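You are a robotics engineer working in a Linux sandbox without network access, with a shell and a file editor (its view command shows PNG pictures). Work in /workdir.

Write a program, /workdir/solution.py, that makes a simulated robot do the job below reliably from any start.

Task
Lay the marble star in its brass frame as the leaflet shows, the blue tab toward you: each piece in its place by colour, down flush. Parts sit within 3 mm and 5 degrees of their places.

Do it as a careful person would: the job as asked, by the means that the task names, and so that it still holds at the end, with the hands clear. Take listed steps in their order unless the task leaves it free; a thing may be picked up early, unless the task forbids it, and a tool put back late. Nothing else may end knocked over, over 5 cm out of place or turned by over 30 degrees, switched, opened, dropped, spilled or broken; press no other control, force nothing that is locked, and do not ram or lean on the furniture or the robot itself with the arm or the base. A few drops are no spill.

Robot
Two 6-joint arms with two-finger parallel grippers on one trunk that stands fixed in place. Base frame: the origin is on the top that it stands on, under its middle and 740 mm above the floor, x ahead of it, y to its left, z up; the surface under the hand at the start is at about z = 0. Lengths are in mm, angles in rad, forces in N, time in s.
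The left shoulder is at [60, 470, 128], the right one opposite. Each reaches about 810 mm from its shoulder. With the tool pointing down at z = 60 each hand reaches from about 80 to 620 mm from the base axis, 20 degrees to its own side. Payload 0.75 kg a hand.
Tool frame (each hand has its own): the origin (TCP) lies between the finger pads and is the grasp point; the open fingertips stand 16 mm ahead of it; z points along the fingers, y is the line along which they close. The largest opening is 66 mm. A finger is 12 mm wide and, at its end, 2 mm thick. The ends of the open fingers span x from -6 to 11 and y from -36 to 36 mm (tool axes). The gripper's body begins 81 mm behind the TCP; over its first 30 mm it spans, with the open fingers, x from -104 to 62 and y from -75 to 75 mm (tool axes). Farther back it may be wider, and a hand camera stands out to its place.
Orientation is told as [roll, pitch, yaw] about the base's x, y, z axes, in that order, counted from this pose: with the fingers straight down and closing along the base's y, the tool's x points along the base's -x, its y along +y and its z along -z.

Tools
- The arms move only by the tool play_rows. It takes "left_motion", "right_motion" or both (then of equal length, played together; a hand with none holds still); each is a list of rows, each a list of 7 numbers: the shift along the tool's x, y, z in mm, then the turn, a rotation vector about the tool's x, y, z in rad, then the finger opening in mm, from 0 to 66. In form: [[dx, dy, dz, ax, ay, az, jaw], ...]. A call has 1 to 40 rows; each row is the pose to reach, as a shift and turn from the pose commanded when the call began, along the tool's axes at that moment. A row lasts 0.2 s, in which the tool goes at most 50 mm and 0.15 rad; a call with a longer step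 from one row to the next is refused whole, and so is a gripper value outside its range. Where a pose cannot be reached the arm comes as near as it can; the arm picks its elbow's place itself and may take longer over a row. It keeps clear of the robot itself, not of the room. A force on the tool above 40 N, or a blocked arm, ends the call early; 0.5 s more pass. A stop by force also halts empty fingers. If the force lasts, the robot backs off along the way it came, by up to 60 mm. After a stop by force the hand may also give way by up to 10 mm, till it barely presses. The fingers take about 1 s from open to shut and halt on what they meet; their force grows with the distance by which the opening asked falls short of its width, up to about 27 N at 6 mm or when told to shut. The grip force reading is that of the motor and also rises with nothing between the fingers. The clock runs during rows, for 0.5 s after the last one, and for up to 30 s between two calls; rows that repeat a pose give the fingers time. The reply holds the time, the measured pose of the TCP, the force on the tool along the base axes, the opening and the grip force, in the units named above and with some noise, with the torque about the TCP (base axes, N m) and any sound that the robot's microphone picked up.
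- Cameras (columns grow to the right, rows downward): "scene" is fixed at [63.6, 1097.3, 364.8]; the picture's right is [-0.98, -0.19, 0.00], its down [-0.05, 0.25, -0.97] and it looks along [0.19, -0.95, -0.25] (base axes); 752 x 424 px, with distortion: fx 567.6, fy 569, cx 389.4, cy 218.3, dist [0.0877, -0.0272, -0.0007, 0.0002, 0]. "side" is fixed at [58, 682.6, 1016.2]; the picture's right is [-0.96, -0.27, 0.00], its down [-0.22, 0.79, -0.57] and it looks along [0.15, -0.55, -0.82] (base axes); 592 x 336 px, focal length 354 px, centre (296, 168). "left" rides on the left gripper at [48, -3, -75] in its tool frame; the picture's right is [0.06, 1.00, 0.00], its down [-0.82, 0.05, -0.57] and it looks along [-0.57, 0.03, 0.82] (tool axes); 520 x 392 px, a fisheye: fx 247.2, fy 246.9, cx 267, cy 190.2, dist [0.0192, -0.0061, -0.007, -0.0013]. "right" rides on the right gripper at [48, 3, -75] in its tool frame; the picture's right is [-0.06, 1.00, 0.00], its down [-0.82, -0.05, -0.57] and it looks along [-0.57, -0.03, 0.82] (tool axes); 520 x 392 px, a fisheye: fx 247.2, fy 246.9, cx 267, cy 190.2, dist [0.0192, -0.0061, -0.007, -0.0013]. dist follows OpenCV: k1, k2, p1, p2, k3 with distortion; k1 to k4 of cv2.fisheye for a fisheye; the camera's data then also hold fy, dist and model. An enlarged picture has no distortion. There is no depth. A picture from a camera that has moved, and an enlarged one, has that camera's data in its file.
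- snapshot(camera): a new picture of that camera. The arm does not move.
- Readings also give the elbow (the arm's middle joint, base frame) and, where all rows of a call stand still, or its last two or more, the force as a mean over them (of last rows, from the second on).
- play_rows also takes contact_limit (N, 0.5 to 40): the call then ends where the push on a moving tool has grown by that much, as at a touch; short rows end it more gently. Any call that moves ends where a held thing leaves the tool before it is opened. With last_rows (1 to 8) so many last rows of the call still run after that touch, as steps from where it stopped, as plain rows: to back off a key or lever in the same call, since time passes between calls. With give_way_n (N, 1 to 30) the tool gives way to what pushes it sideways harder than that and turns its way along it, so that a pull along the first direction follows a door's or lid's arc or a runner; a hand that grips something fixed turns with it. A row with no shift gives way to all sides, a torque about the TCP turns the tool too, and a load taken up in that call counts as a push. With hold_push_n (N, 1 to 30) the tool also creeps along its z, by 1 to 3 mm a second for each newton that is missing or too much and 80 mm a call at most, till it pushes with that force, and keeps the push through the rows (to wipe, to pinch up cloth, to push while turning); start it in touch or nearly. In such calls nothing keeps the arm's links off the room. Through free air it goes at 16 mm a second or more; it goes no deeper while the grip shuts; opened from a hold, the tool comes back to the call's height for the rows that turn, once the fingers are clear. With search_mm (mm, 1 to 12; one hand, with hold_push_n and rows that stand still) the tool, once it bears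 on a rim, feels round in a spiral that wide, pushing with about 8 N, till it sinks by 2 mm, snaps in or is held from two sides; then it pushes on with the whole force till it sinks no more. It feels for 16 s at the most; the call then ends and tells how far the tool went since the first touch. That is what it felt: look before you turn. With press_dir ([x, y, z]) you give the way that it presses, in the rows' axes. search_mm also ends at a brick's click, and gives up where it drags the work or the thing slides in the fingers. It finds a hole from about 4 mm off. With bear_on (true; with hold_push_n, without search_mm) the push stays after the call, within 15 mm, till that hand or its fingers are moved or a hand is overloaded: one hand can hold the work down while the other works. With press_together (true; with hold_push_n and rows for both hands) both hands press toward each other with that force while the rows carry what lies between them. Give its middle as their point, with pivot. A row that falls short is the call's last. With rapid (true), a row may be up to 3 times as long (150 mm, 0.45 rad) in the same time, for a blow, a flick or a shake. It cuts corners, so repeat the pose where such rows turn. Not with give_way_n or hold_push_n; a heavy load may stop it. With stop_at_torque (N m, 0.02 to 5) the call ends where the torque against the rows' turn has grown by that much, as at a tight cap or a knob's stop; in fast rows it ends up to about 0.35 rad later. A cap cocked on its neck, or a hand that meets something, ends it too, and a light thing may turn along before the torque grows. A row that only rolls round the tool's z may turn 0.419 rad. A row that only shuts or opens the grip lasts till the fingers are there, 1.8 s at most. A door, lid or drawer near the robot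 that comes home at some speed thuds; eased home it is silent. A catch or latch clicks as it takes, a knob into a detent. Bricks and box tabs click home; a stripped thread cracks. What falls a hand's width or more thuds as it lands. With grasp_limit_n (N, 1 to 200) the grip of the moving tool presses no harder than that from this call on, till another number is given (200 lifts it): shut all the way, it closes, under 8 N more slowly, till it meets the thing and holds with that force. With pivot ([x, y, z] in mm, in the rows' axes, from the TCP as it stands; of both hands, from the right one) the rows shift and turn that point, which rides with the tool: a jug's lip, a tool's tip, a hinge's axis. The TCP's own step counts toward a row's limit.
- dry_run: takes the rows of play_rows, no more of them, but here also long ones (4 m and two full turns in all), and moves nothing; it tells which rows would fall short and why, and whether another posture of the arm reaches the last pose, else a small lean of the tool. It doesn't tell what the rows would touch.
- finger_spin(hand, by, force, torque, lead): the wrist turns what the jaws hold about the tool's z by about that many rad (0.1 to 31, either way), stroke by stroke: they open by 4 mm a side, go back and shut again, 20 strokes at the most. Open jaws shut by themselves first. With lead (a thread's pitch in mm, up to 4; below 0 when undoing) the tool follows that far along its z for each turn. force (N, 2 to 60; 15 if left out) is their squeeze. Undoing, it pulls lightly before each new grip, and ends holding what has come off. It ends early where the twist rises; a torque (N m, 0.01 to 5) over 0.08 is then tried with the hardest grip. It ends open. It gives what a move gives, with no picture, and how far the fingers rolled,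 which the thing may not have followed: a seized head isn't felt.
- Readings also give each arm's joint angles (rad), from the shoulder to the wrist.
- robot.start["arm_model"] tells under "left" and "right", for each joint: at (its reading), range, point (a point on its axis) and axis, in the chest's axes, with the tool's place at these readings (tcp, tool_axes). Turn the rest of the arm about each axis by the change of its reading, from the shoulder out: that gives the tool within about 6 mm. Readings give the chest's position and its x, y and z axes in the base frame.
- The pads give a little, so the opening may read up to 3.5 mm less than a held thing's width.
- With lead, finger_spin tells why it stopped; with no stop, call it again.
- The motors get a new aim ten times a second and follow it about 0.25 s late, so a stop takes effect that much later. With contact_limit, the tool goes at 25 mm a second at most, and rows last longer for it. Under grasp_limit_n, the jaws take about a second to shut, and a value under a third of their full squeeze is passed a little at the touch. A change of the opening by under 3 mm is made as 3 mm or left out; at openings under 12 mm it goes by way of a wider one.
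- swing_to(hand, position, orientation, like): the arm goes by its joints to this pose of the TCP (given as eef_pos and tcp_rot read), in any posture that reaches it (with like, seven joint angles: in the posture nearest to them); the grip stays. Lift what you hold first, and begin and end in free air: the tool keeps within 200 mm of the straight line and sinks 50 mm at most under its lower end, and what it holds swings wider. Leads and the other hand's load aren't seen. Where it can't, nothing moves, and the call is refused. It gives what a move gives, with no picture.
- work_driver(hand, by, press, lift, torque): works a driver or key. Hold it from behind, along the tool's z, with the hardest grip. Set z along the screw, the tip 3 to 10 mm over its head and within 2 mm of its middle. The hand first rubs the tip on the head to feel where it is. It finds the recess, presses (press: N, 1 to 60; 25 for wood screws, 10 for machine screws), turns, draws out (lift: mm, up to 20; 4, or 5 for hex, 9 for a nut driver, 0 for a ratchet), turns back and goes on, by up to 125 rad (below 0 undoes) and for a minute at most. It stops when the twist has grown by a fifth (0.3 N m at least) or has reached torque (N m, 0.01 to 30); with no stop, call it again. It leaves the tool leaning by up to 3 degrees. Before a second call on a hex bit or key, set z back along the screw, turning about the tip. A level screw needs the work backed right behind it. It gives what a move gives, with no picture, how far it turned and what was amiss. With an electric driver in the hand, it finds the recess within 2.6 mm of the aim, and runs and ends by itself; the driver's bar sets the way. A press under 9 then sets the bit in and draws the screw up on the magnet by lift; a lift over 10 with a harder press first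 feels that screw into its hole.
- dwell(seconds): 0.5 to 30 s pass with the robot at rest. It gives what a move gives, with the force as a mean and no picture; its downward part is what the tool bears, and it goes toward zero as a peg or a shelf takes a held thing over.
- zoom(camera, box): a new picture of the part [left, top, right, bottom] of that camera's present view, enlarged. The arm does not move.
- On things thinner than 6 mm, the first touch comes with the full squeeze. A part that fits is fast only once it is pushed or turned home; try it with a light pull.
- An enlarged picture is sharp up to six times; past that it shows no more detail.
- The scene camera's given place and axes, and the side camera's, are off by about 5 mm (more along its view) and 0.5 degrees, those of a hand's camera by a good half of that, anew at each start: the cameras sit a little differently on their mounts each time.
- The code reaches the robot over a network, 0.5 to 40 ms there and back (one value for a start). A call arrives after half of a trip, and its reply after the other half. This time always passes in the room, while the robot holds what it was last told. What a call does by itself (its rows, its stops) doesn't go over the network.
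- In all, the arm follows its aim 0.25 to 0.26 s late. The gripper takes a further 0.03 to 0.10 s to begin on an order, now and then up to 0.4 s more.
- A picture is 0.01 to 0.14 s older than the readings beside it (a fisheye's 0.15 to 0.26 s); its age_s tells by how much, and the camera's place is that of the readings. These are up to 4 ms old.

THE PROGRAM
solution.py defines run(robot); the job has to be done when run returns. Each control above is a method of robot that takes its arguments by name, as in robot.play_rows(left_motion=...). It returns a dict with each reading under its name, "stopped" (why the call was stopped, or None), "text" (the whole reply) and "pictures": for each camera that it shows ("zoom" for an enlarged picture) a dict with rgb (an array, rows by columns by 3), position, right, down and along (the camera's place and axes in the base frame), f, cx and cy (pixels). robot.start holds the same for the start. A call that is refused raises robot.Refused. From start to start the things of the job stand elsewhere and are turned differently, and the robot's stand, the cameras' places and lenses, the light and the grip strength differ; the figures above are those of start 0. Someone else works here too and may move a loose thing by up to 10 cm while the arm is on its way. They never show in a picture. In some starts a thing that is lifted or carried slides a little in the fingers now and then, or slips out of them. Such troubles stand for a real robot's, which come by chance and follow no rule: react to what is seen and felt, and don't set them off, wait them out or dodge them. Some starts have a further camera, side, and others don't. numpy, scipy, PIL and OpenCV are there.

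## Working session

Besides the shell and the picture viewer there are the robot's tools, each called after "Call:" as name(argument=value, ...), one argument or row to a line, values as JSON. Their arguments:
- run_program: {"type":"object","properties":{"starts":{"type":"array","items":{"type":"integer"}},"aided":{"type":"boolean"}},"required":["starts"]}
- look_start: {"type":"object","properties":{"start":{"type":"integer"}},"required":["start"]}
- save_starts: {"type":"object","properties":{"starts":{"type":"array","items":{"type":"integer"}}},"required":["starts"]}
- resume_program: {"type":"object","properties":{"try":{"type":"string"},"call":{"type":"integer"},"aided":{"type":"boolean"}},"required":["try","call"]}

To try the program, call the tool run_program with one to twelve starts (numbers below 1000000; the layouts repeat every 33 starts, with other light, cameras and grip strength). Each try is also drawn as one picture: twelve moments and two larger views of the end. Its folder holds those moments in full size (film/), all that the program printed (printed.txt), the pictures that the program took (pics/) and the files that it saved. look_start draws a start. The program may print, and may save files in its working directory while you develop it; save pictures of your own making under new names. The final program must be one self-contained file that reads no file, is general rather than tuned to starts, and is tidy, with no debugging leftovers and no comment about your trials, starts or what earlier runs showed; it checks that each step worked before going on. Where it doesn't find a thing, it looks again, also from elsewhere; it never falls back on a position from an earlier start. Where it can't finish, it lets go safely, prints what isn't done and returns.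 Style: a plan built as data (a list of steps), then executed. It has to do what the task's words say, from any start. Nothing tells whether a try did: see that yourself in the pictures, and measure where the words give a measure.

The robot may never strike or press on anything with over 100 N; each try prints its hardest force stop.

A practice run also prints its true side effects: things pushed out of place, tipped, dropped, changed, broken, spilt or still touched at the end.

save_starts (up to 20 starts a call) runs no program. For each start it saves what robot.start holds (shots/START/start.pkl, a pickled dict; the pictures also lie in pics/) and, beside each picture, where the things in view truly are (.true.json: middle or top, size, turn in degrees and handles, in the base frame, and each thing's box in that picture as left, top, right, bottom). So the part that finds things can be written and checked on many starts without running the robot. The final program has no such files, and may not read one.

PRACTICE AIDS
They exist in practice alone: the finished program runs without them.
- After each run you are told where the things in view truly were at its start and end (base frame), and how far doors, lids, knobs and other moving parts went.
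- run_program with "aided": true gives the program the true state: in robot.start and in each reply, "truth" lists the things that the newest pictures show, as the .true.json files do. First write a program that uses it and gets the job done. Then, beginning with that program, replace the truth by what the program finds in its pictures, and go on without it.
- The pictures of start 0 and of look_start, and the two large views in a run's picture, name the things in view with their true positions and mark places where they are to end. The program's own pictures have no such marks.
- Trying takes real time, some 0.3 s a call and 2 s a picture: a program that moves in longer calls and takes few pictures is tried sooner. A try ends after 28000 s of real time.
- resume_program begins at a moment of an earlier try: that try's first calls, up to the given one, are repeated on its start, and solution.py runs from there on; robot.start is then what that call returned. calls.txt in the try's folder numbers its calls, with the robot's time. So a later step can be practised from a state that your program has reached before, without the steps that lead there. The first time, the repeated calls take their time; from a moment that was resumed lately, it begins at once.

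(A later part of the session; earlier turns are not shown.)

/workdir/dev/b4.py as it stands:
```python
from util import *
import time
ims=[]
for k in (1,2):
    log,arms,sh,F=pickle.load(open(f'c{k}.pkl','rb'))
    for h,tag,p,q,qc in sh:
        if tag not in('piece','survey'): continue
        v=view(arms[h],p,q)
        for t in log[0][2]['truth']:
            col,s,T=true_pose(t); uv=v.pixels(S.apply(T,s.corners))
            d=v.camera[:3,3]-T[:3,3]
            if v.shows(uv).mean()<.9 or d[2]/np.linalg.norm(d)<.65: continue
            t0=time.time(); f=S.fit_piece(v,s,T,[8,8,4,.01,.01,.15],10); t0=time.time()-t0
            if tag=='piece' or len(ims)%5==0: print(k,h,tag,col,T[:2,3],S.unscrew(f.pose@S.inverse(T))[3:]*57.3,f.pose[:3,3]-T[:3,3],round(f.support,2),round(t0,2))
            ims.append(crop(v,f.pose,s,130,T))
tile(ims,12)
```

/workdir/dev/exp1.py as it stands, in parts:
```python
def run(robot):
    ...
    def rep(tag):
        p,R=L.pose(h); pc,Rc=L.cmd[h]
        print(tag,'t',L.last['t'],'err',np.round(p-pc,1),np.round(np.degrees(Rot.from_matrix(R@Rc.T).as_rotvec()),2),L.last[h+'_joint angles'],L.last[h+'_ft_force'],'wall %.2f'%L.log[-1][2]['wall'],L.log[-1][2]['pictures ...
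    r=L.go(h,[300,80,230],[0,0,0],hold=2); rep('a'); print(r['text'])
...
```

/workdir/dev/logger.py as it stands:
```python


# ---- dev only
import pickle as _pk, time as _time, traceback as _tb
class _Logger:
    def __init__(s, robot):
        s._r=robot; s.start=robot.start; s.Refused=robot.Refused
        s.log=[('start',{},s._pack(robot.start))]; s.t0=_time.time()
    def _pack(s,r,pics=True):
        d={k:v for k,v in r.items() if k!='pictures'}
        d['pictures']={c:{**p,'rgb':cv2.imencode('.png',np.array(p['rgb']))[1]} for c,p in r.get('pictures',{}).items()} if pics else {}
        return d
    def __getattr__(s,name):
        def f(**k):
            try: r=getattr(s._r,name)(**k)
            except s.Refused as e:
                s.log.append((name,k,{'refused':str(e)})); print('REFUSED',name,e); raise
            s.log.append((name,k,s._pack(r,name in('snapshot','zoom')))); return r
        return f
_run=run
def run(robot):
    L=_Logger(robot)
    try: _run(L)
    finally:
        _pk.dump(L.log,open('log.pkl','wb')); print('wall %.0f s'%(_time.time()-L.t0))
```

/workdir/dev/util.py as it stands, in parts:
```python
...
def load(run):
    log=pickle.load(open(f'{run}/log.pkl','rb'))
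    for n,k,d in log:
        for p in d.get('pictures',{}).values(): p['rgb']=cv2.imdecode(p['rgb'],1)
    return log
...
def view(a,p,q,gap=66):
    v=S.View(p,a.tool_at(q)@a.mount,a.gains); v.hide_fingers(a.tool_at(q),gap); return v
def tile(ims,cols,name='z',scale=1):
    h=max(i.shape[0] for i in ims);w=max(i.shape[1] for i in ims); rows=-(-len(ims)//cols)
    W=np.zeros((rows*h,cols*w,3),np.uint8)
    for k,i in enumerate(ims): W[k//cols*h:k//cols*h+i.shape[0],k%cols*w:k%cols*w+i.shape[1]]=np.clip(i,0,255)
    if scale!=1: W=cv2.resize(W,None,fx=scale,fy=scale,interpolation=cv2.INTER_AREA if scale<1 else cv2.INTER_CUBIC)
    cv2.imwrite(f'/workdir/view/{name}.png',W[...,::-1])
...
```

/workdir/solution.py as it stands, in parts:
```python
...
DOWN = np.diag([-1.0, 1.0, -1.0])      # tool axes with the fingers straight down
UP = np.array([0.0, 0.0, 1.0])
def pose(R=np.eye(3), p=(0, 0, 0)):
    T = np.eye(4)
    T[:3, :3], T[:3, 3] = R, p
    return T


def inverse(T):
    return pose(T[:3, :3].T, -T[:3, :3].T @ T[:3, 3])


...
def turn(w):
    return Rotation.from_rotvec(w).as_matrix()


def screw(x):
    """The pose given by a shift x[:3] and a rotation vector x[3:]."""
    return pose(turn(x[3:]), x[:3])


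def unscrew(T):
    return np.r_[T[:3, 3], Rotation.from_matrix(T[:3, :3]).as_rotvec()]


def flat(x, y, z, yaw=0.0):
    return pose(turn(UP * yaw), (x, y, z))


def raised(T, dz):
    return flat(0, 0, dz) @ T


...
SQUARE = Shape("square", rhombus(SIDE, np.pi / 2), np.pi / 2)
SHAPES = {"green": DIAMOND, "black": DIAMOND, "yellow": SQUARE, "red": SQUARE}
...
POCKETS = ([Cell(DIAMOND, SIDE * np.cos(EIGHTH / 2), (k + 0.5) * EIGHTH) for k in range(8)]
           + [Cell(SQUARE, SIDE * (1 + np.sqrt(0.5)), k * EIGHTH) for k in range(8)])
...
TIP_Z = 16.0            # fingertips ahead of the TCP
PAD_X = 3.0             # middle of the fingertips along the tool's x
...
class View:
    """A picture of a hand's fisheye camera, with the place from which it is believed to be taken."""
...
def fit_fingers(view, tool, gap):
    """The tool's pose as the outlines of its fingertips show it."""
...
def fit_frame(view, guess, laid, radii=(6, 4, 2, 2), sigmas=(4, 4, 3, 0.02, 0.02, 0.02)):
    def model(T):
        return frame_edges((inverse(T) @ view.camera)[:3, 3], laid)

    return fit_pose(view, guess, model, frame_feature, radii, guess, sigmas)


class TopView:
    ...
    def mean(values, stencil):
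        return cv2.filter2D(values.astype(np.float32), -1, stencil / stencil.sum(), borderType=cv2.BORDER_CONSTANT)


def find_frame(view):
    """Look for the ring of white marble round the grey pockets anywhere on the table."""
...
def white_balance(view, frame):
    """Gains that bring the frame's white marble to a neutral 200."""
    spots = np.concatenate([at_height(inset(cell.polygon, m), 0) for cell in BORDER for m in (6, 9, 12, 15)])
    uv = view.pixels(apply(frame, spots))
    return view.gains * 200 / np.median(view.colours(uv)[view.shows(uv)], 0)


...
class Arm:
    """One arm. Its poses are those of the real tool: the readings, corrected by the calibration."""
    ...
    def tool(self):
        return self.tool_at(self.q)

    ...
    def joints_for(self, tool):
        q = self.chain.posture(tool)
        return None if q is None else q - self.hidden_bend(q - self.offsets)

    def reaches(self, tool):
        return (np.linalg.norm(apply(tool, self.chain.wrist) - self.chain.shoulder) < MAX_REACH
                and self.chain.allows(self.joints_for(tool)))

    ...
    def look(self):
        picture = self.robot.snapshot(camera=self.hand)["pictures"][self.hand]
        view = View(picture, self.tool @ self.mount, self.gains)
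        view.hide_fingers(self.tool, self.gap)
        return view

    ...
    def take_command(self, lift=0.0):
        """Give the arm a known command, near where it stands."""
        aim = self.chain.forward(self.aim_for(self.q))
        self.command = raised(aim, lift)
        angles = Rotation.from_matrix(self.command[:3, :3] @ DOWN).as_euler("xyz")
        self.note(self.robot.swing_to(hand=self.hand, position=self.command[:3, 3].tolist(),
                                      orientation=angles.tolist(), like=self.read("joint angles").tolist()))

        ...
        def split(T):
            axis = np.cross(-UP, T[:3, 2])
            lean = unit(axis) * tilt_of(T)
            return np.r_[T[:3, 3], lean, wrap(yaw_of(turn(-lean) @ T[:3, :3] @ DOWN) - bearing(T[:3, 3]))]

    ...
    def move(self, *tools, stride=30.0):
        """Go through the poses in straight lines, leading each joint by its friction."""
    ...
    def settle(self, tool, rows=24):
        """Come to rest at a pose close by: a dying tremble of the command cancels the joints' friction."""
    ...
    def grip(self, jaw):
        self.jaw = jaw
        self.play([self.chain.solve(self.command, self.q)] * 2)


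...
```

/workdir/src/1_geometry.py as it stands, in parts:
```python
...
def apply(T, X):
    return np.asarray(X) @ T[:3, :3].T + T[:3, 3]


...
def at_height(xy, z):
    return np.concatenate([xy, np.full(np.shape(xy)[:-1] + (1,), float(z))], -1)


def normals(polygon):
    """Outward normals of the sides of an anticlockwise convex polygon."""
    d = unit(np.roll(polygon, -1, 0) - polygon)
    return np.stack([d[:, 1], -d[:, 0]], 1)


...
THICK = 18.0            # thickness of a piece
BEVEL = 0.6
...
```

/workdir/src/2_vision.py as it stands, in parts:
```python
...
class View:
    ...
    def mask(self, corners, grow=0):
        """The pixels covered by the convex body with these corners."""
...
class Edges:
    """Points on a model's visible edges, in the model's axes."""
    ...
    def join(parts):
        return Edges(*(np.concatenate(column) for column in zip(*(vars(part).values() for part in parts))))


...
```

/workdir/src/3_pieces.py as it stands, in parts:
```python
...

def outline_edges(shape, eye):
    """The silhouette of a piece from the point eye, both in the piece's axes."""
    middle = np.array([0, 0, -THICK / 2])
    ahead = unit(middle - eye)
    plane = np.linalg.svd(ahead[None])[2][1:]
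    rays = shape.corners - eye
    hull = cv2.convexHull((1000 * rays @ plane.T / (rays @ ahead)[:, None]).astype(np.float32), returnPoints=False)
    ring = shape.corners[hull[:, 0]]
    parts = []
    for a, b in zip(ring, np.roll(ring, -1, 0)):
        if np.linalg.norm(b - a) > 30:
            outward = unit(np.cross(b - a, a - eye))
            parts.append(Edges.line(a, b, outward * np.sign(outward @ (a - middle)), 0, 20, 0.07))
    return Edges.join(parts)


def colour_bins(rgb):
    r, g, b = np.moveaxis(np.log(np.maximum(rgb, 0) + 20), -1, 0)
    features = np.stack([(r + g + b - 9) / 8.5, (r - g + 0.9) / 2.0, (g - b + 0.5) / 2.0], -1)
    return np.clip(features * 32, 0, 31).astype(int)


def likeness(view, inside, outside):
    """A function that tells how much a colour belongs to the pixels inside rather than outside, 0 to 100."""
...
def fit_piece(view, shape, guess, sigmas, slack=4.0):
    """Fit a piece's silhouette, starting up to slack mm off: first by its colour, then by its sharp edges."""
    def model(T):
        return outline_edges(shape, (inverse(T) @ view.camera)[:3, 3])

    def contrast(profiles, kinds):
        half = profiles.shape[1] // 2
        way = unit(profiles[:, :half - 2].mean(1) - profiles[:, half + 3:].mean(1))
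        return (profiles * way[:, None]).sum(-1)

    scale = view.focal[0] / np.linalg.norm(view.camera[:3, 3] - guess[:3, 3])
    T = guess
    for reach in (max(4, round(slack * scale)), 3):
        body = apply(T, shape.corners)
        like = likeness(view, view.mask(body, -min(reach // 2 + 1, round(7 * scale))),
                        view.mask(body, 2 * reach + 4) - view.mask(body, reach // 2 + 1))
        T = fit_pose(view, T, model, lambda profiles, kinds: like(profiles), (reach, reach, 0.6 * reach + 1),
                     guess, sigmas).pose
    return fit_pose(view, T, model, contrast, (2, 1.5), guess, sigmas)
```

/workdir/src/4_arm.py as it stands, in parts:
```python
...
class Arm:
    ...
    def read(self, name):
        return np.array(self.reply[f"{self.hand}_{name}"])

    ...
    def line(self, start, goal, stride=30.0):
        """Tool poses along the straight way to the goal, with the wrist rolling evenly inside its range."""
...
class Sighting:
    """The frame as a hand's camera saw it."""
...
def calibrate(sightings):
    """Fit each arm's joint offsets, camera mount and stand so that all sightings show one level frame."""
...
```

View /workdir/view/z.png

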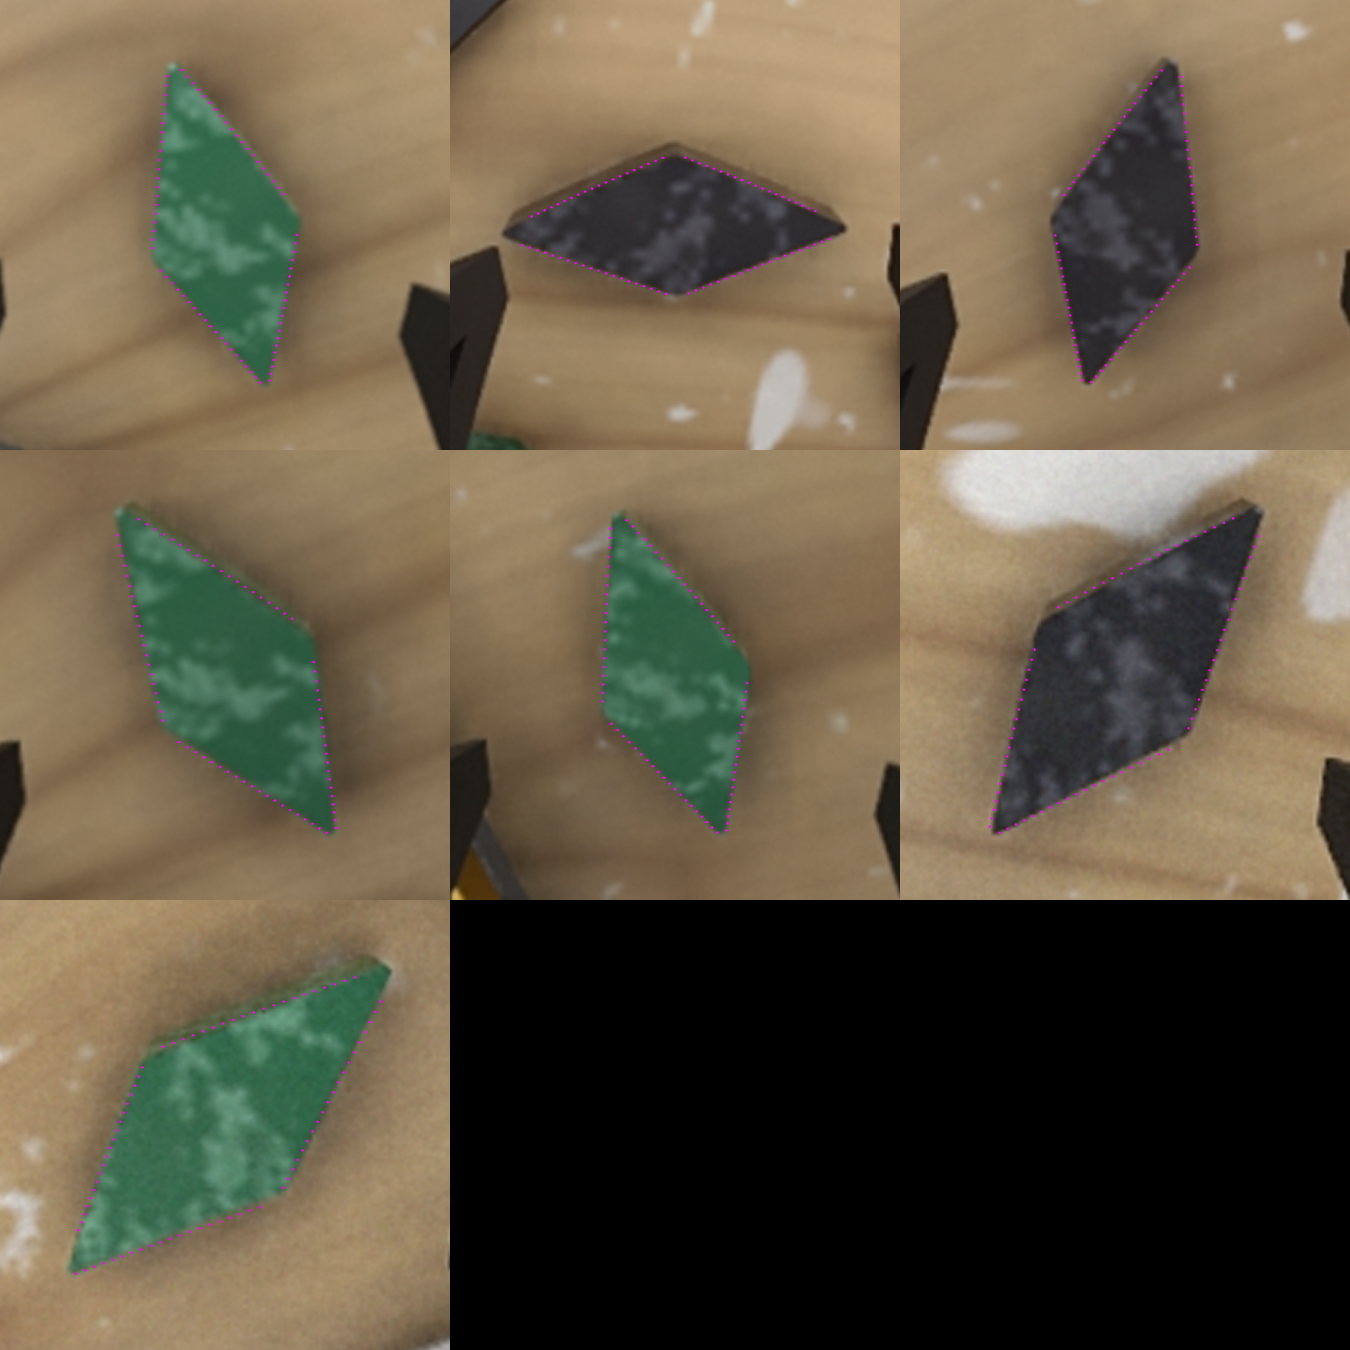

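```bash
cd /workdir && python3 - <<'E'
s=open('src/3_pieces.py').read()
i=s.index('def outline_edges'); j=s.index('def colour_bins')
s=s[:i]+'''def outline_edges(shape, eye):
    """Where a piece's colour ends, seen from the point eye: a side that is only grazed mirrors its surroundings."""
    parts = []
    for a, b, n in zip(shape.outline, np.roll(shape.outline, -1, 0), normals(shape.outline)):
        z = -BEVEL if (eye[:2] - a) @ n < 0.45 * eye[2] else BEVEL - THICK
        parts.append(Edges.line(at_height(a, z), at_height(b, z), at_height(n, 0), 0, 20, 0.07))
    return Edges.join(parts)


'''+s[j:]
s=s.replace('''        body = apply(T, shape.corners)
        like = likeness(view, view.mask(body, -min(reach // 2 + 1, round(7 * scale))),
                        view.mask(body, 2 * reach + 4) - view.mask(body, reach // 2 + 1))
''','''        body = apply(T, shape.corners)
        like = likeness(view, view.mask(apply(T, model(T).points[::3]), -min(reach // 2 + 1, round(7 * scale))),
                        view.mask(body, 2 * reach + 4) - view.mask(body, reach // 2 + 1))
''')
open('src/3_pieces.py','w').write(s)
E
cd dev && python3 b4.py | grep piece
```

```text
1 left piece red [ 67. 310.] [-0.08 -0.23 -0.79] [ 3.39 -1.01  2.06] 0.98 0.05
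1 left piece green [194. 191.] [-0.06  0.07 -0.66] [ 5.09 -0.73  0.17] 1.0 0.05
1 left piece yellow [396. 316.] [-0.16  0.35  0.13] [ 5.47  1.63 -0.94] 1.0 0.04
1 left piece red [387. 224.] [-0.16  0.05 -0.49] [ 4.25  1.98 -0.99] 0.94 0.05
1 right piece black [ 155. -323.] [0.04 0.04 0.07] [2.21 3.17 1.55] 1.0 0.05
1 right piece black [ 405. -327.] [ 0.03  0.   -0.5 ] [ 2.84 -0.99  0.16] 1.0 0.05
1 right piece yellow [ 537. -427.] [-0.18  0.06 -0.1 ] [ 1.16 -3.33 -0.1 ] 0.76 0.05
1 right piece red [ 594. -320.] [-0.09 -0.01  0.19] [ 2.88 -3.   -1.31] 0.97 0.04
2 left piece yellow [278. 392.] [-0.06 -0.05 -0.53] [-0.67 -0.88 -0.91] 0.99 0.05
2 left piece green [161. 216.] [-0.14 -0.06  0.2 ] [-0.86 -1.68 -0.4 ] 1.0 0.05
2 left piece green [283. 218.] [-0.05  0.01 -0.41] [-1.63 -1.19 -0.68] 0.99 0.05
2 right piece black [ 130. -214.] [-0.02 -0.02 -0.02] [-2.81 -0.22 -0.09] 1.0 0.05
2 right piece yellow [ 463. -309.] [ 0.05  0.37 -0.36] [-1.83 -1.01 -1.32] 1.0 0.04
2 right piece red [ 355. -317.] [-0.12  0.1  -0.13] [-3.83 -1.25  0.66] 0.98 0.05
2 right piece green [ 373. -182.] [-0.07  0.07 -0.52] [-1.96 -1.1  -1.03] 1.0 0.05
```

```bash
cd /workdir && cat > dev/exp4.py <<'E'
np.set_printoptions(suppress=True,precision=2,linewidth=200)
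def tp(x,y,z,yaw=0,pitch=0): return pose(turn(UP*yaw)@turn([0,pitch,0])@DOWN,(x,y,z))
def setup(robot,a,s):
    a.take_command(); a.move(tp(300,470*s,280)); ms=[]
    for T in (tp(350,400*s,280),tp(300,60*s,220,0,.35)):
        a.move(T); v=a.look(); v0=View(v.picture,v.camera,v.gains); f=fit_fingers(v0,a.tool,66)
        ms.append(unscrew(inverse(a.read_mount)@inverse(f.pose)@v.camera))
    a.mount=a.finger_mount=a.read_mount@screw(np.mean(ms,0))
    v=a.look(); f=find_frame(v); a.gains=white_balance(v,f.pose); own=[Sighting(a,a.q,inverse(v.camera)@f.pose)]; F,r=calibrate(own); c=F[:3,3]
    for dx,dy,z,yaw,pit in((0,40,130,-1.9,0),(-60,0,90,-0.5,0),(0,70,80,0.9,0),(30,90,100,-1.2,0)):
        T=tp(c[0]+dx,c[1]+dy*s,z,yaw*s,pit)
        while not a.reaches(T): T=flat(-5,10*s,0)@T
        a.move(T); v=a.look(); f=fit_frame(v,F,{},(12,8,6,4,2,2),(8,8,8,.04,.04,.04))
        own.append(Sighting(a,a.q,inverse(v.camera)@f.pose)); F,r=calibrate(own)
    print('frame',unscrew(F),r.std(0))
    return F
def grasp(shape,k,depth=8):
    n=normals(shape.outline)[k]
    return flat(0,0,-depth,np.arctan2(n[1],n[0])-np.pi/2)@pose(DOWN)@flat(-PAD_X,0,-TIP_Z)
def d6(T): return unscrew(T)*[1,1,1,57.3,57.3,57.3]
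def run(robot):
    a=Arm(robot,'left'); F=setup(robot,a,1); laid={}
    ps=[t for t in robot.start['truth'] if t['centre'][1]>100 and 170<np.hypot(t['centre'][0]-60,t['centre'][1]-470)<540 and (t['centre'][0]<430 or t['centre'][1]>380)]
    for t in ps[:6]:
        col=t['name'].split()[0]; sh=SHAPES[col]; P=flat(*t['centre'][:2],18,np.radians(t['yaw'])+(np.pi/4 if sh is SQUARE else 0))
        opts=[]
        for c in POCKETS:
            if c.shape is not sh or c in laid: continue
            for k in range(4):
                for m in np.arange(0,6.2,sh.period):
                    G=grasp(sh,k); tgt=c.pose@flat(0,0,0,m)
                    if a.reaches(raised(P@G,60)) and a.reaches(P@G) and a.reaches(raised(F@tgt@G,50)) and a.reaches(F@tgt@G):
                        opts.append((abs(a.joints_for(P@G)[5])+abs(a.joints_for(F@tgt@G)[5])+c.bearing*2,len(opts),c,G,tgt))
        if not opts: continue
        _,_,c,G,tgt=min(opts); print('==',col,POCKETS.index(c),'t',a.reply['t'])
        a.jaw=66; a.move(flat(0,0,max(0,90-a.tool[2,3]))@a.tool,raised(P@G,60))
        P=fit_piece(a.look(),sh,P,[8,8,3,.005,.005,.15],10).pose
        a.jaw=min(66,sh.width+14); a.move(raised(P@G,16))
        f=fit_piece(a.look(),sh,P,[3,3,2,.005,.005,.05],4); print('near',d6(inverse(P)@f.pose),f.support); P=f.pose
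        a.settle(P@G,16); print('at grasp',d6(inverse(P@G)@a.tool),a.gap)
        a.grip(0); print('gap',a.gap,a.read('grip_force'),a.read('ft_force')); H=inverse(a.tool)@P; a.load=0.1
        a.move(raised(a.tool,50))
        f=fit_piece(a.look(),sh,a.tool@H,[2,2,2,.03,.03,.03],4); H=inverse(a.tool)@f.pose; print('held',d6(G@H),f.support)
        L=F
        a.move(raised(F@tgt,THICK+22)@inverse(H))
        for h in (8,-1.5,-1.5,-9):
            goal=raised(L@tgt,THICK+h)@inverse(H); a.settle(goal)
            v=a.look(); g=fit_piece(v,sh,a.tool@H,[1,1,1,.02,.02,.02],3); H=inverse(a.tool)@g.pose
            v.hidden|=v.mask(apply(g.pose,sh.corners),4); f=fit_frame(v,L,laid); L=f.pose
            print(' h',h,'track',d6(inverse(goal)@a.tool),'piece in pocket',d6(inverse(L@tgt)@g.pose)-[0,0,18,0,0,0],'held',d6(G@H),'sup %.2f %.2f %d'%(g.support,f.support,f.count),a.read('ft_force'))
        a.grip(sh.width+10); a.load=0; a.jaw=66; a.move(raised(a.tool,35))
        v=a.look(); laid[c]=col; L=fit_frame(v,L,laid).pose; g=fit_piece(v,sh,L@tgt,[1,1,5,.05,.05,.02],4); print('laid',d6(inverse(L@tgt)@g.pose),g.support)
    a.move(raised(a.tool,60),tp(300,470,280))
E
cat src/*.py dev/exp4.py dev/logger.py > solution.py
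```

```text
(no output)
```

Call:
run_program(
  starts=[0,2],
  aided=true,
)

```text
start 0: the program ran to its end; ended at 273 s after 136 calls; force stops 0; side effects: none; picture: runs/009_start0/film.png
truly, at the start (base frame, mm): green marble diamond middle [110.0, 164.0, 9.0], turned 148.0 degrees; black marble diamond middle [566.0, -311.0, 9.0], turned -105.0 degrees; green marble diamond middle [424.0, 390.0, 9.0], turned -76.0 degrees; black marble diamond middle [347.0, -294.0, 9.0], turned -107.0 degrees; green marble diamond middle [418.0, 263.0, 9.0], turned -41.0 degrees; black marble diamond middle [443.0, -258.0, 9.0], turned 114.0 degrees; green marble diamond middle [209.0, -137.0, 9.0], turned -176.0 degrees; black marble diamond middle [268.0, 414.0, 9.0], turned 52.0 degrees; yellow marble square middle [301.0, 269.0, 9.0], turned -160.0 degrees; red marble square middle [137.0, -240.0, 9.0], turned 21.0 degrees; yellow marble square middle [366.0, -125.0, 9.0], turned -58.0 degrees; red marble square middle [498.0, 405.0, 9.0], turned -85.0 degrees; yellow marble square middle [470.0, -141.0, 9.0], turned -98.0 degrees; red marble square middle [615.0, 330.0, 9.0], turned 94.0 degrees; yellow marble square middle [493.0, 510.0, 9.0], turned 62.0 degrees; red marble square middle [219.0, -269.0, 9.0], turned -97.0 degrees
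truly, at the end (base frame, mm): green marble diamond middle [390.0, 88.0, 21.0], turned -158.0 degrees; black marble diamond middle [566.0, -311.0, 9.0], turned -105.0 degrees; green marble diamond middle [364.0, 114.0, 21.0], turned -113.0 degrees; black marble diamond middle [347.0, -294.0, 9.0], turned -107.0 degrees; green marble diamond middle [327.0, 115.0, 21.0], turned -68.0 degrees; black marble diamond middle [443.0, -258.0, 9.0], turned 114.0 degrees; green marble diamond middle [209.0, -137.0, 9.0], turned -176.0 degrees; black marble diamond middle [301.0, 88.0, 21.0], turned -22.0 degrees; yellow marble square middle [434.0, 69.0, 28.0], turned -135.0 degrees; red marble square middle [137.0, -240.0, 9.0], turned 21.0 degrees; yellow marble square middle [366.0, -125.0, 9.0], turned -58.0 degrees; red marble square middle [407.0, 132.0, 21.0], turned -90.0 degrees; yellow marble square middle [470.0, -141.0, 9.0], turned -98.0 degrees; red marble square middle [615.0, 330.0, 9.0], turned 94.0 degrees; yellow marble square middle [493.0, 510.0, 9.0], turned 62.0 degrees; red marble square middle [219.0, -269.0, 9.0], turned -97.0 degrees
-0.02] held [ 0.42 -0.22 -1.01  0.49  0.31 -0.13] sup 0.92 1.00 212 [ 4.2 -6.  -2.5]
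 h -1.5 track [ 0.11 -0.13  0.81 -0.05  0.04  0.05] piece in pocket [-0.18  0.05 -2.12  0.04  0.29 -0.02] held [ 0.49 -0.2  -1.04  0.51  0.57 -0.14] sup 0.89 1.00 213 [ 0.9 -0.7 -2.7]
 h -9 track [-0.08  0.29  0.08 -0.04  0.05 -0.07] piece in pocket [ 0.1   0.04 -9.18  0.11 -0.33  0.07] held [ 0.55 -0.21 -1.09  0.56  0.21 -0.14] sup 0.87 1.00 211 [ 1.  -3.8 -1.4]
laid [-0.88 -0.1  -0.23 -1.29  0.73  0.38] 0.7875
== yellow 8 t 186.0
near [ 0.61  1.12 -0.94  0.12 -0.13 -0.33] 1.0
at grasp [ 0.72 -0.54 -0.27 -0.01  0.08  0.01] 62.9
gap 48.3 26.9 [-2.4  0.   0.1]
held [ 0.14  0.24  0.46  0.53 -0.76 -0.01] 0.8771929824561403
 h 8 track [ 0.9  -0.07  3.23 -0.02  0.14 -0.01] piece in pocket [-1.42 -1.72  5.19  1.18 -0.26  0.4 ] held [-0.72 -0.73  1.08  1.49 -1.01  0.46] sup 0.70 0.97 171 [ 11.9 -12.4   0.1]
 h -1.5 track [-0.27  0.47  1.6   0.03  0.07  0.21] piece in pocket [-2.27 -1.7  -3.84 -0.49  0.55 -0.43] held [-2.57 -2.67  0.79  1.23 -0.54  0.2 ] sup 0.70 0.94 148 [-3.5  3.  -4.3]
 h -1.5 track [ 1.01 -0.93  0.13  0.03  0.35  0.04] piece in pocket [-0.21 -1.22 -1.33 -0.91  0.84 -0.08] held [-2.64 -2.77  0.78  0.62  0.13  0.15] sup 0.68 0.94 153 [-2.   1.9 -2.1]
 h -9 track [ 1.61 -0.53 -4.23 -0.01  0.2   0.13] piece in pocket [-0.58 -1.41 -4.95  1.04 -0.74  0.26] held [-2.27 -2.36  0.52  1.71 -0.76  0.5 ] sup 0.57 0.94 147 [-7.1  7.3  0.7]
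laid [-0.43 -1.41  6.44  8.57 -8.12  0.13] 0.925
== red 9 t 225.2
near [ 0.93 -0.37 -0.45  0.07 -0.05 -0.09] 0.9125
at grasp [-1.48 -0.09 -1.05 -0.03 -0.32 -0.19] 63.0
gap 48.3 26.7 [ 6.3 -1.1  0.5]
held [-3.25 -3.25  0.93  3.24 -4.29 -0.84] 0.8928571428571429
 h 8 track [-0.75  0.02  2.03  0.04  0.14 -0.12] piece in pocket [ 0.18 -0.25  6.35  1.18 -0.29  0.65] held [-3.57 -3.47  1.17  4.22 -4.55 -0.33] sup 0.93 0.96 140 [-4.8  4.7 -4.6]
 h -1.5 track [ 1.12 -0.79  0.84  0.01  0.06  0.11] piece in pocket [-0.56 -1.38 -2.41  0.21  0.11 -0.08] held [-3.56 -3.53  1.25  4.52 -4.48 -0.26] sup 0.91 0.95 124 [-0.7  0.4 -3.4]
 h -1.5 track [ 1.05 -0.71  0.6  -0.08  0.16  0.15] piece in pocket [-0.37 -1.43 -1.88  0.31  0.17 -0.11] held [-3.54 -3.59  1.25  4.87 -4.46 -0.23] sup 0.93 0.95 126 [ 3.3 -2.7 -1.4]
 h -9 track [ 1.77 -0.7   1.32 -0.16  0.22 -0.02] piece in pocket [-0.76 -1.14 -9.94 -2.3   2.34  0.01] held [-3.27 -2.67  1.42  2.7  -2.37 -0.21] sup 0.88 0.93 115 [10.3 -9.5  0.6]
laid [ 0.34 -0.63  0.04 -0.25  1.42  0.01] 0.9625
wall 192 s

start 2: the program ran to its end; ended at 280 s after 136 calls; force stops 0; side effects: none; picture: runs/009_start2/film.png
truly, at the start (base frame, mm): green marble diamond middle [161.0, 216.0, 9.0], turned -175.0 degrees; black marble diamond middle [280.0, -204.0, 9.0], turned -102.0 degrees; green marble diamond middle [358.0, 338.0, 9.0], turned 75.0 degrees; black marble diamond middle [130.0, -214.0, 9.0], turned -24.0 degrees; green marble diamond middle [283.0, 218.0, 9.0], turned -179.0 degrees; black marble diamond middle [549.0, -299.0, 9.0], turned -125.0 degrees; green marble diamond middle [373.0, -182.0, 9.0], turned -74.0 degrees; black marble diamond middle [325.0, 483.0, 9.0], turned 129.0 degrees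; yellow marble square middle [34.0, 96.0, 9.0], turned 57.0 degrees; red marble square middle [24.0, -202.0, 9.0], turned 38.0 degrees; yellow marble square middle [463.0, -309.0, 9.0], turned -8.0 degrees; red marble square middle [492.0, 381.0, 9.0], turned -95.0 degrees; yellow marble square middle [346.0, -438.0, 9.0], turned -176.0 degrees; red marble square middle [467.0, 308.0, 9.0], turned 90.0 degrees; yellow marble square middle [278.0, 392.0, 9.0], turned -75.0 degrees; red marble square middle [355.0, -317.0, 9.0], turned 31.0 degrees
truly, at the end (base frame, mm): green marble diamond middle [339.0, 39.0, 21.0], turned -157.0 degrees; black marble diamond middle [280.0, -204.0, 9.0], turned -102.0 degrees; green marble diamond middle [314.0, 64.0, 21.0], turned 68.0 degrees; black marble diamond middle [130.0, -214.0, 9.0], turned -24.0 degrees; green marble diamond middle [277.0, 65.0, 21.0], turned 112.0 degrees; black marble diamond middle [549.0, -299.0, 9.0], turned -125.0 degrees; green marble diamond middle [373.0, -182.0, 9.0], turned -74.0 degrees; black marble diamond middle [251.0, 38.0, 21.0], turned 158.0 degrees; yellow marble square middle [34.0, 96.0, 9.0], turned 57.0 degrees; red marble square middle [24.0, -202.0, 9.0], turned 38.0 degrees; yellow marble square middle [463.0, -309.0, 9.0], turned -8.0 degrees; red marble square middle [383.0, 20.0, 21.0], turned -135.0 degrees; yellow marble square middle [346.0, -438.0, 9.0], turned -176.0 degrees; red marble square middle [467.0, 308.0, 9.0], turned 90.0 degrees; yellow marble square middle [358.0, 82.0, 21.0], turned -180.0 degrees; red marble square middle [355.0, -317.0, 9.0], turned 31.0 degrees
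.1   0.32 -0.09] held [-0.3   0.13  0.69 -0.   -0.27 -0.2 ] sup 0.90 1.00 203 [-0.3  0.4 -2.9]
 h -1.5 track [-0.52  0.07 -0.81  0.08 -0.17 -0.03] piece in pocket [-0.43  0.06 -0.39 -0.19  0.07 -0.01] held [-0.38 -0.01  0.93 -0.27 -0.36 -0.15] sup 0.87 1.00 202 [-0.3  1.5 -2.4]
 h -9 track [-0.1  -0.51  0.37  0.06 -0.02  0.21] piece in pocket [-0.32 -0.19 -9.69  0.44  0.09 -0.34] held [-0.43  0.01  0.71  0.23 -0.34 -0.3 ] sup 0.90 0.99 197 [ 1.6 -2.9 -2.4]
laid [0.55 0.15 0.52 0.89 0.12 0.67] 0.9375
== red 8 t 190.0
near [-0.26 -0.6  -1.05  0.05 -0.16 -0.05] 1.0
at grasp [-0.86 -0.11  0.19 -0.05 -0.15 -0.17] 62.9
gap 48.3 28.7 [ 5.9 -1.7  0.3]
held [-1.53 -1.45  1.76  0.67 -2.85 -1.06] 0.7857142857142857
 h 8 track [ 1.08 -0.29  1.61 -0.16  0.35 -0.03] piece in pocket [-1.01 -1.67  7.19  2.01 -1.23 -0.08] held [-2.54 -2.5   2.5   2.6  -4.44 -0.98] sup 0.77 0.98 144 [-7.7 10.6 -6.5]
 h -1.5 track [ 0.57 -0.26 -2.12  0.05  0.05  0.13] piece in pocket [-0.33 -0.49  0.89  0.93 -0.04  0.61] held [-2.77 -2.56  2.55  3.6  -4.43 -0.21] sup 0.89 0.99 140 [-11.2  14.3  -5.3]
 h -1.5 track [ 0.14 -0.13 -2.03 -0.09  0.01  0.2 ] piece in pocket [ 0.02 -0.24  0.77  0.62  0.44 -0.01] held [-2.78 -2.6   2.67  4.11 -4.02 -0.03] sup 0.88 0.98 141 [-13.7  17.9  -4.7]
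 h -9 track [ 1.18 -0.22  0.63 -0.04  0.2   0.06] piece in pocket [-0.83 -0.93 -9.54 -1.21  0.93  0.23] held [-2.62 -2.22  2.65  3.05 -3.3   0.24] sup 0.85 0.96 121 [-6.6  7.7 -3.1]
laid [ 0.24 -0.13 -1.26  0.66 -0.83 -0.13] 0.95
== yellow 9 t 230.8
near [ 0.33  0.35 -0.59  0.02  0.03 -0.22] 1.0
at grasp [-0.27  0.09  0.85  0.04  0.04 -0.17] 63.0
gap 48.3 28.3 [ 2.5 -0.5  0. ]
held [-0.39 -0.27  1.19 -0.07  0.17 -0.24] 0.7894736842105263
 h 8 track [ 0.49  0.25  0.39  0.01  0.01 -0.18] piece in pocket [-0.58  0.28  7.7  -0.22  0.3   0.3 ] held [-0.2  -0.1   1.3  -0.34  0.5   0.02] sup 0.93 0.97 181 [-2.6  3.4 -4.2]
 h -1.5 track [-0.58  0.96 -0.36 -0.25 -0.12 -0.15] piece in pocket [-0.21  0.73 -0.65  0.37  0.32  0.12] held [-0.21 -0.13  1.34 -0.24  0.59 -0.01] sup 0.95 0.97 162 [-1.8  1.1 -3.5]
 h -1.5 track [-0.32 -0.26  0.85  0.02 -0.12 -0.07] piece in pocket [ 0.15 -0.04 -2.57  0.13 -0.47  0.24] held [-0.43 -0.27  1.44 -0.16  0.24  0.12] sup 1.00 0.98 158 [ 7.9 -8.4 -0.8]
 h -9 track [ 0.14  0.26 -1.55 -0.25 -0.09 -0.14] piece in pocket [-0.08 -0.   -7.2   0.49 -0.09  0.01] held [-0.47 -0.36  1.49  0.01  0.09 -0.06] sup 0.96 0.97 149 [ 0.2 -1.3 -2.9]
laid [-0.07  0.5  -0.49  1.13 -1.36  0.07] 1.0
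wall 189 s
```

```bash
cd /workdir && cat runs/009_start0/printed.txt | cut -c1-175 | head -28; cd dev && cat > b6.py <<'E'
from util import *
ims=[]
for r,idx in(('009_start0',None),('009_start2',None)):
    log=load('../runs/'+r); ps=[d['pictures']['left']['rgb'] for n,k,d in log if n=='snapshot'][7:]
    for j in ((1,3,4,5) if r[-1]=='0' else (4,5)):
        ims+=[ps[8*j+i][:330,60:460] for i in(2,3,5,7)]
tile(ims,4)
E
python3 b6.py
```

```text
frame [339.09  65.73  29.5    0.     0.    -0.01] [0.28 0.42 0.49 0.75 0.33 0.43]
== green 0 t 25.0
near [-0.41  0.34 -0.64  0.06  0.01  0.02] 0.9875
at grasp [-0.83 -0.07  0.71  0.12  0.03 -0.06] 48.0
gap 32.9 26.8 [ 2.  -2.8 -0.6]
held [ 0.77 -0.37  1.67 -0.56  0.29 -0.  ] 1.0
 h 8 track [-0.77 -0.03 -1.13  0.19 -0.21 -0.15] piece in pocket [ 0.18 -0.2   9.24  1.58 -0.34 -0.53] held [ 1.78 -0.83  2.41  0.76 -0.19 -0.69] sup 0.77 0.99 214 [ 1.7 -1.8 
 h -1.5 track [-0.42  0.14 -0.45  0.04 -0.21  0.01] piece in pocket [-0.74  0.18 -1.01  0.21 -0.19  0.39] held [ 1.19 -0.58  2.35  0.87 -0.49 -0.33] sup 0.87 0.99 182 [ 7.3 -9
 h -1.5 track [-0.68 -0.82 -0.03 -0.06 -0.11  0.02] piece in pocket [-0.29  1.12 -1.27 -0.49  0.1  -0.06] held [ 1.07 -0.53  2.35  0.37 -0.56 -0.34] sup 0.87 1.00 190 [ 1.   0
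 h -9 track [ 0.08 -0.56  0.34  0.12  0.04 -0.  ] piece in pocket [ 0.04  0.49 -9.41  0.07  0.16  0.07] held [ 1.11 -0.58  2.35  0.32 -0.47 -0.29] sup 0.98 0.99 179 [ 5.2 -6.9
laid [-0.1   0.15 -1.47  1.19  0.97  0.23] 0.975
== green 1 t 64.7
near [ 0.7   0.77 -0.59  0.01 -0.02 -0.11] 0.9375
at grasp [ 0.53 -0.91 -1.07 -0.04  0.09  0.27] 47.9
gap 32.9 27.0 [ 2.2 -0.9  0.7]
held [ 0.61  0.41 -0.22 -0.51  0.19 -0.21] 0.9344262295081968
 h 8 track [-0.1   0.35  0.23  0.03  0.02 -0.21] piece in pocket [-0.57  0.51  7.79 -0.11  0.07  0.48] held [ 0.55  0.39  0.14 -0.54  0.38  0.06] sup 0.84 0.98 229 [ 5.7 -6.5 
 h -1.5 track [ 0.91 -0.45 -0.12  0.04  0.03  0.02] piece in pocket [-1.1  -1.18 -0.98  0.44 -0.04  0.21] held [ 0.06  0.13  0.66 -0.04  0.32  0.27] sup 0.66 0.97 209 [ 2.4 -2
 h -1.5 track [ 0.7  -0.24  1.58  0.22  0.26 -0.06] piece in pocket [-1.27 -0.88 -2.4   0.02  0.05  0.15] held [-0.62 -0.18  1.21  0.26  0.18  0.39] sup 0.70 0.99 220 [ 3.1 -2
 h -9 track [ 0.26  0.32 -1.67 -0.15 -0.13 -0.22] piece in pocket [-0.01  0.09 -7.25  0.05 -0.16 -0.02] held [-0.26 -0.22  1.39  0.16  0.08  0.15] sup 0.83 1.00 212 [ 4.6 -6.3
laid [ 0.29 -0.15  1.62 -0.46  0.42  0.37] 1.0
== green 2 t 104.1
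near [ 0.36 -0.19 -0.17 -0.    0.02 -0.17] 0.9875
at grasp [ 0.38 -0.27  0.63 -0.05  0.04  0.22] 47.9
gap 32.9 26.7 [ 2.9 -2.6  1.3]
held [0.35 0.32 1.03 0.16 0.34 0.17] 1.0
 h 8 track [ 0.46 -0.12 -1.33  0.09  0.    0.08] piece in pocket [-0.75 -0.58  9.17 -0.25 -0.29  0.21] held [0.33 0.19 1.2  0.04 0.08 0.37] sup 0.75 0.98 225 [-0.7  1.3  0.3]
 h -1.5 track [-1.08 -0.2  -0.32  0.01 -0.06  0.08] piece in pocket [ 1.12  0.46 -1.1  -0.   -0.08 -0.15] held [0.38 0.16 1.41 0.05 0.06 0.34] sup 0.80 0.99 221 [ 5.5 -7.   0.
```

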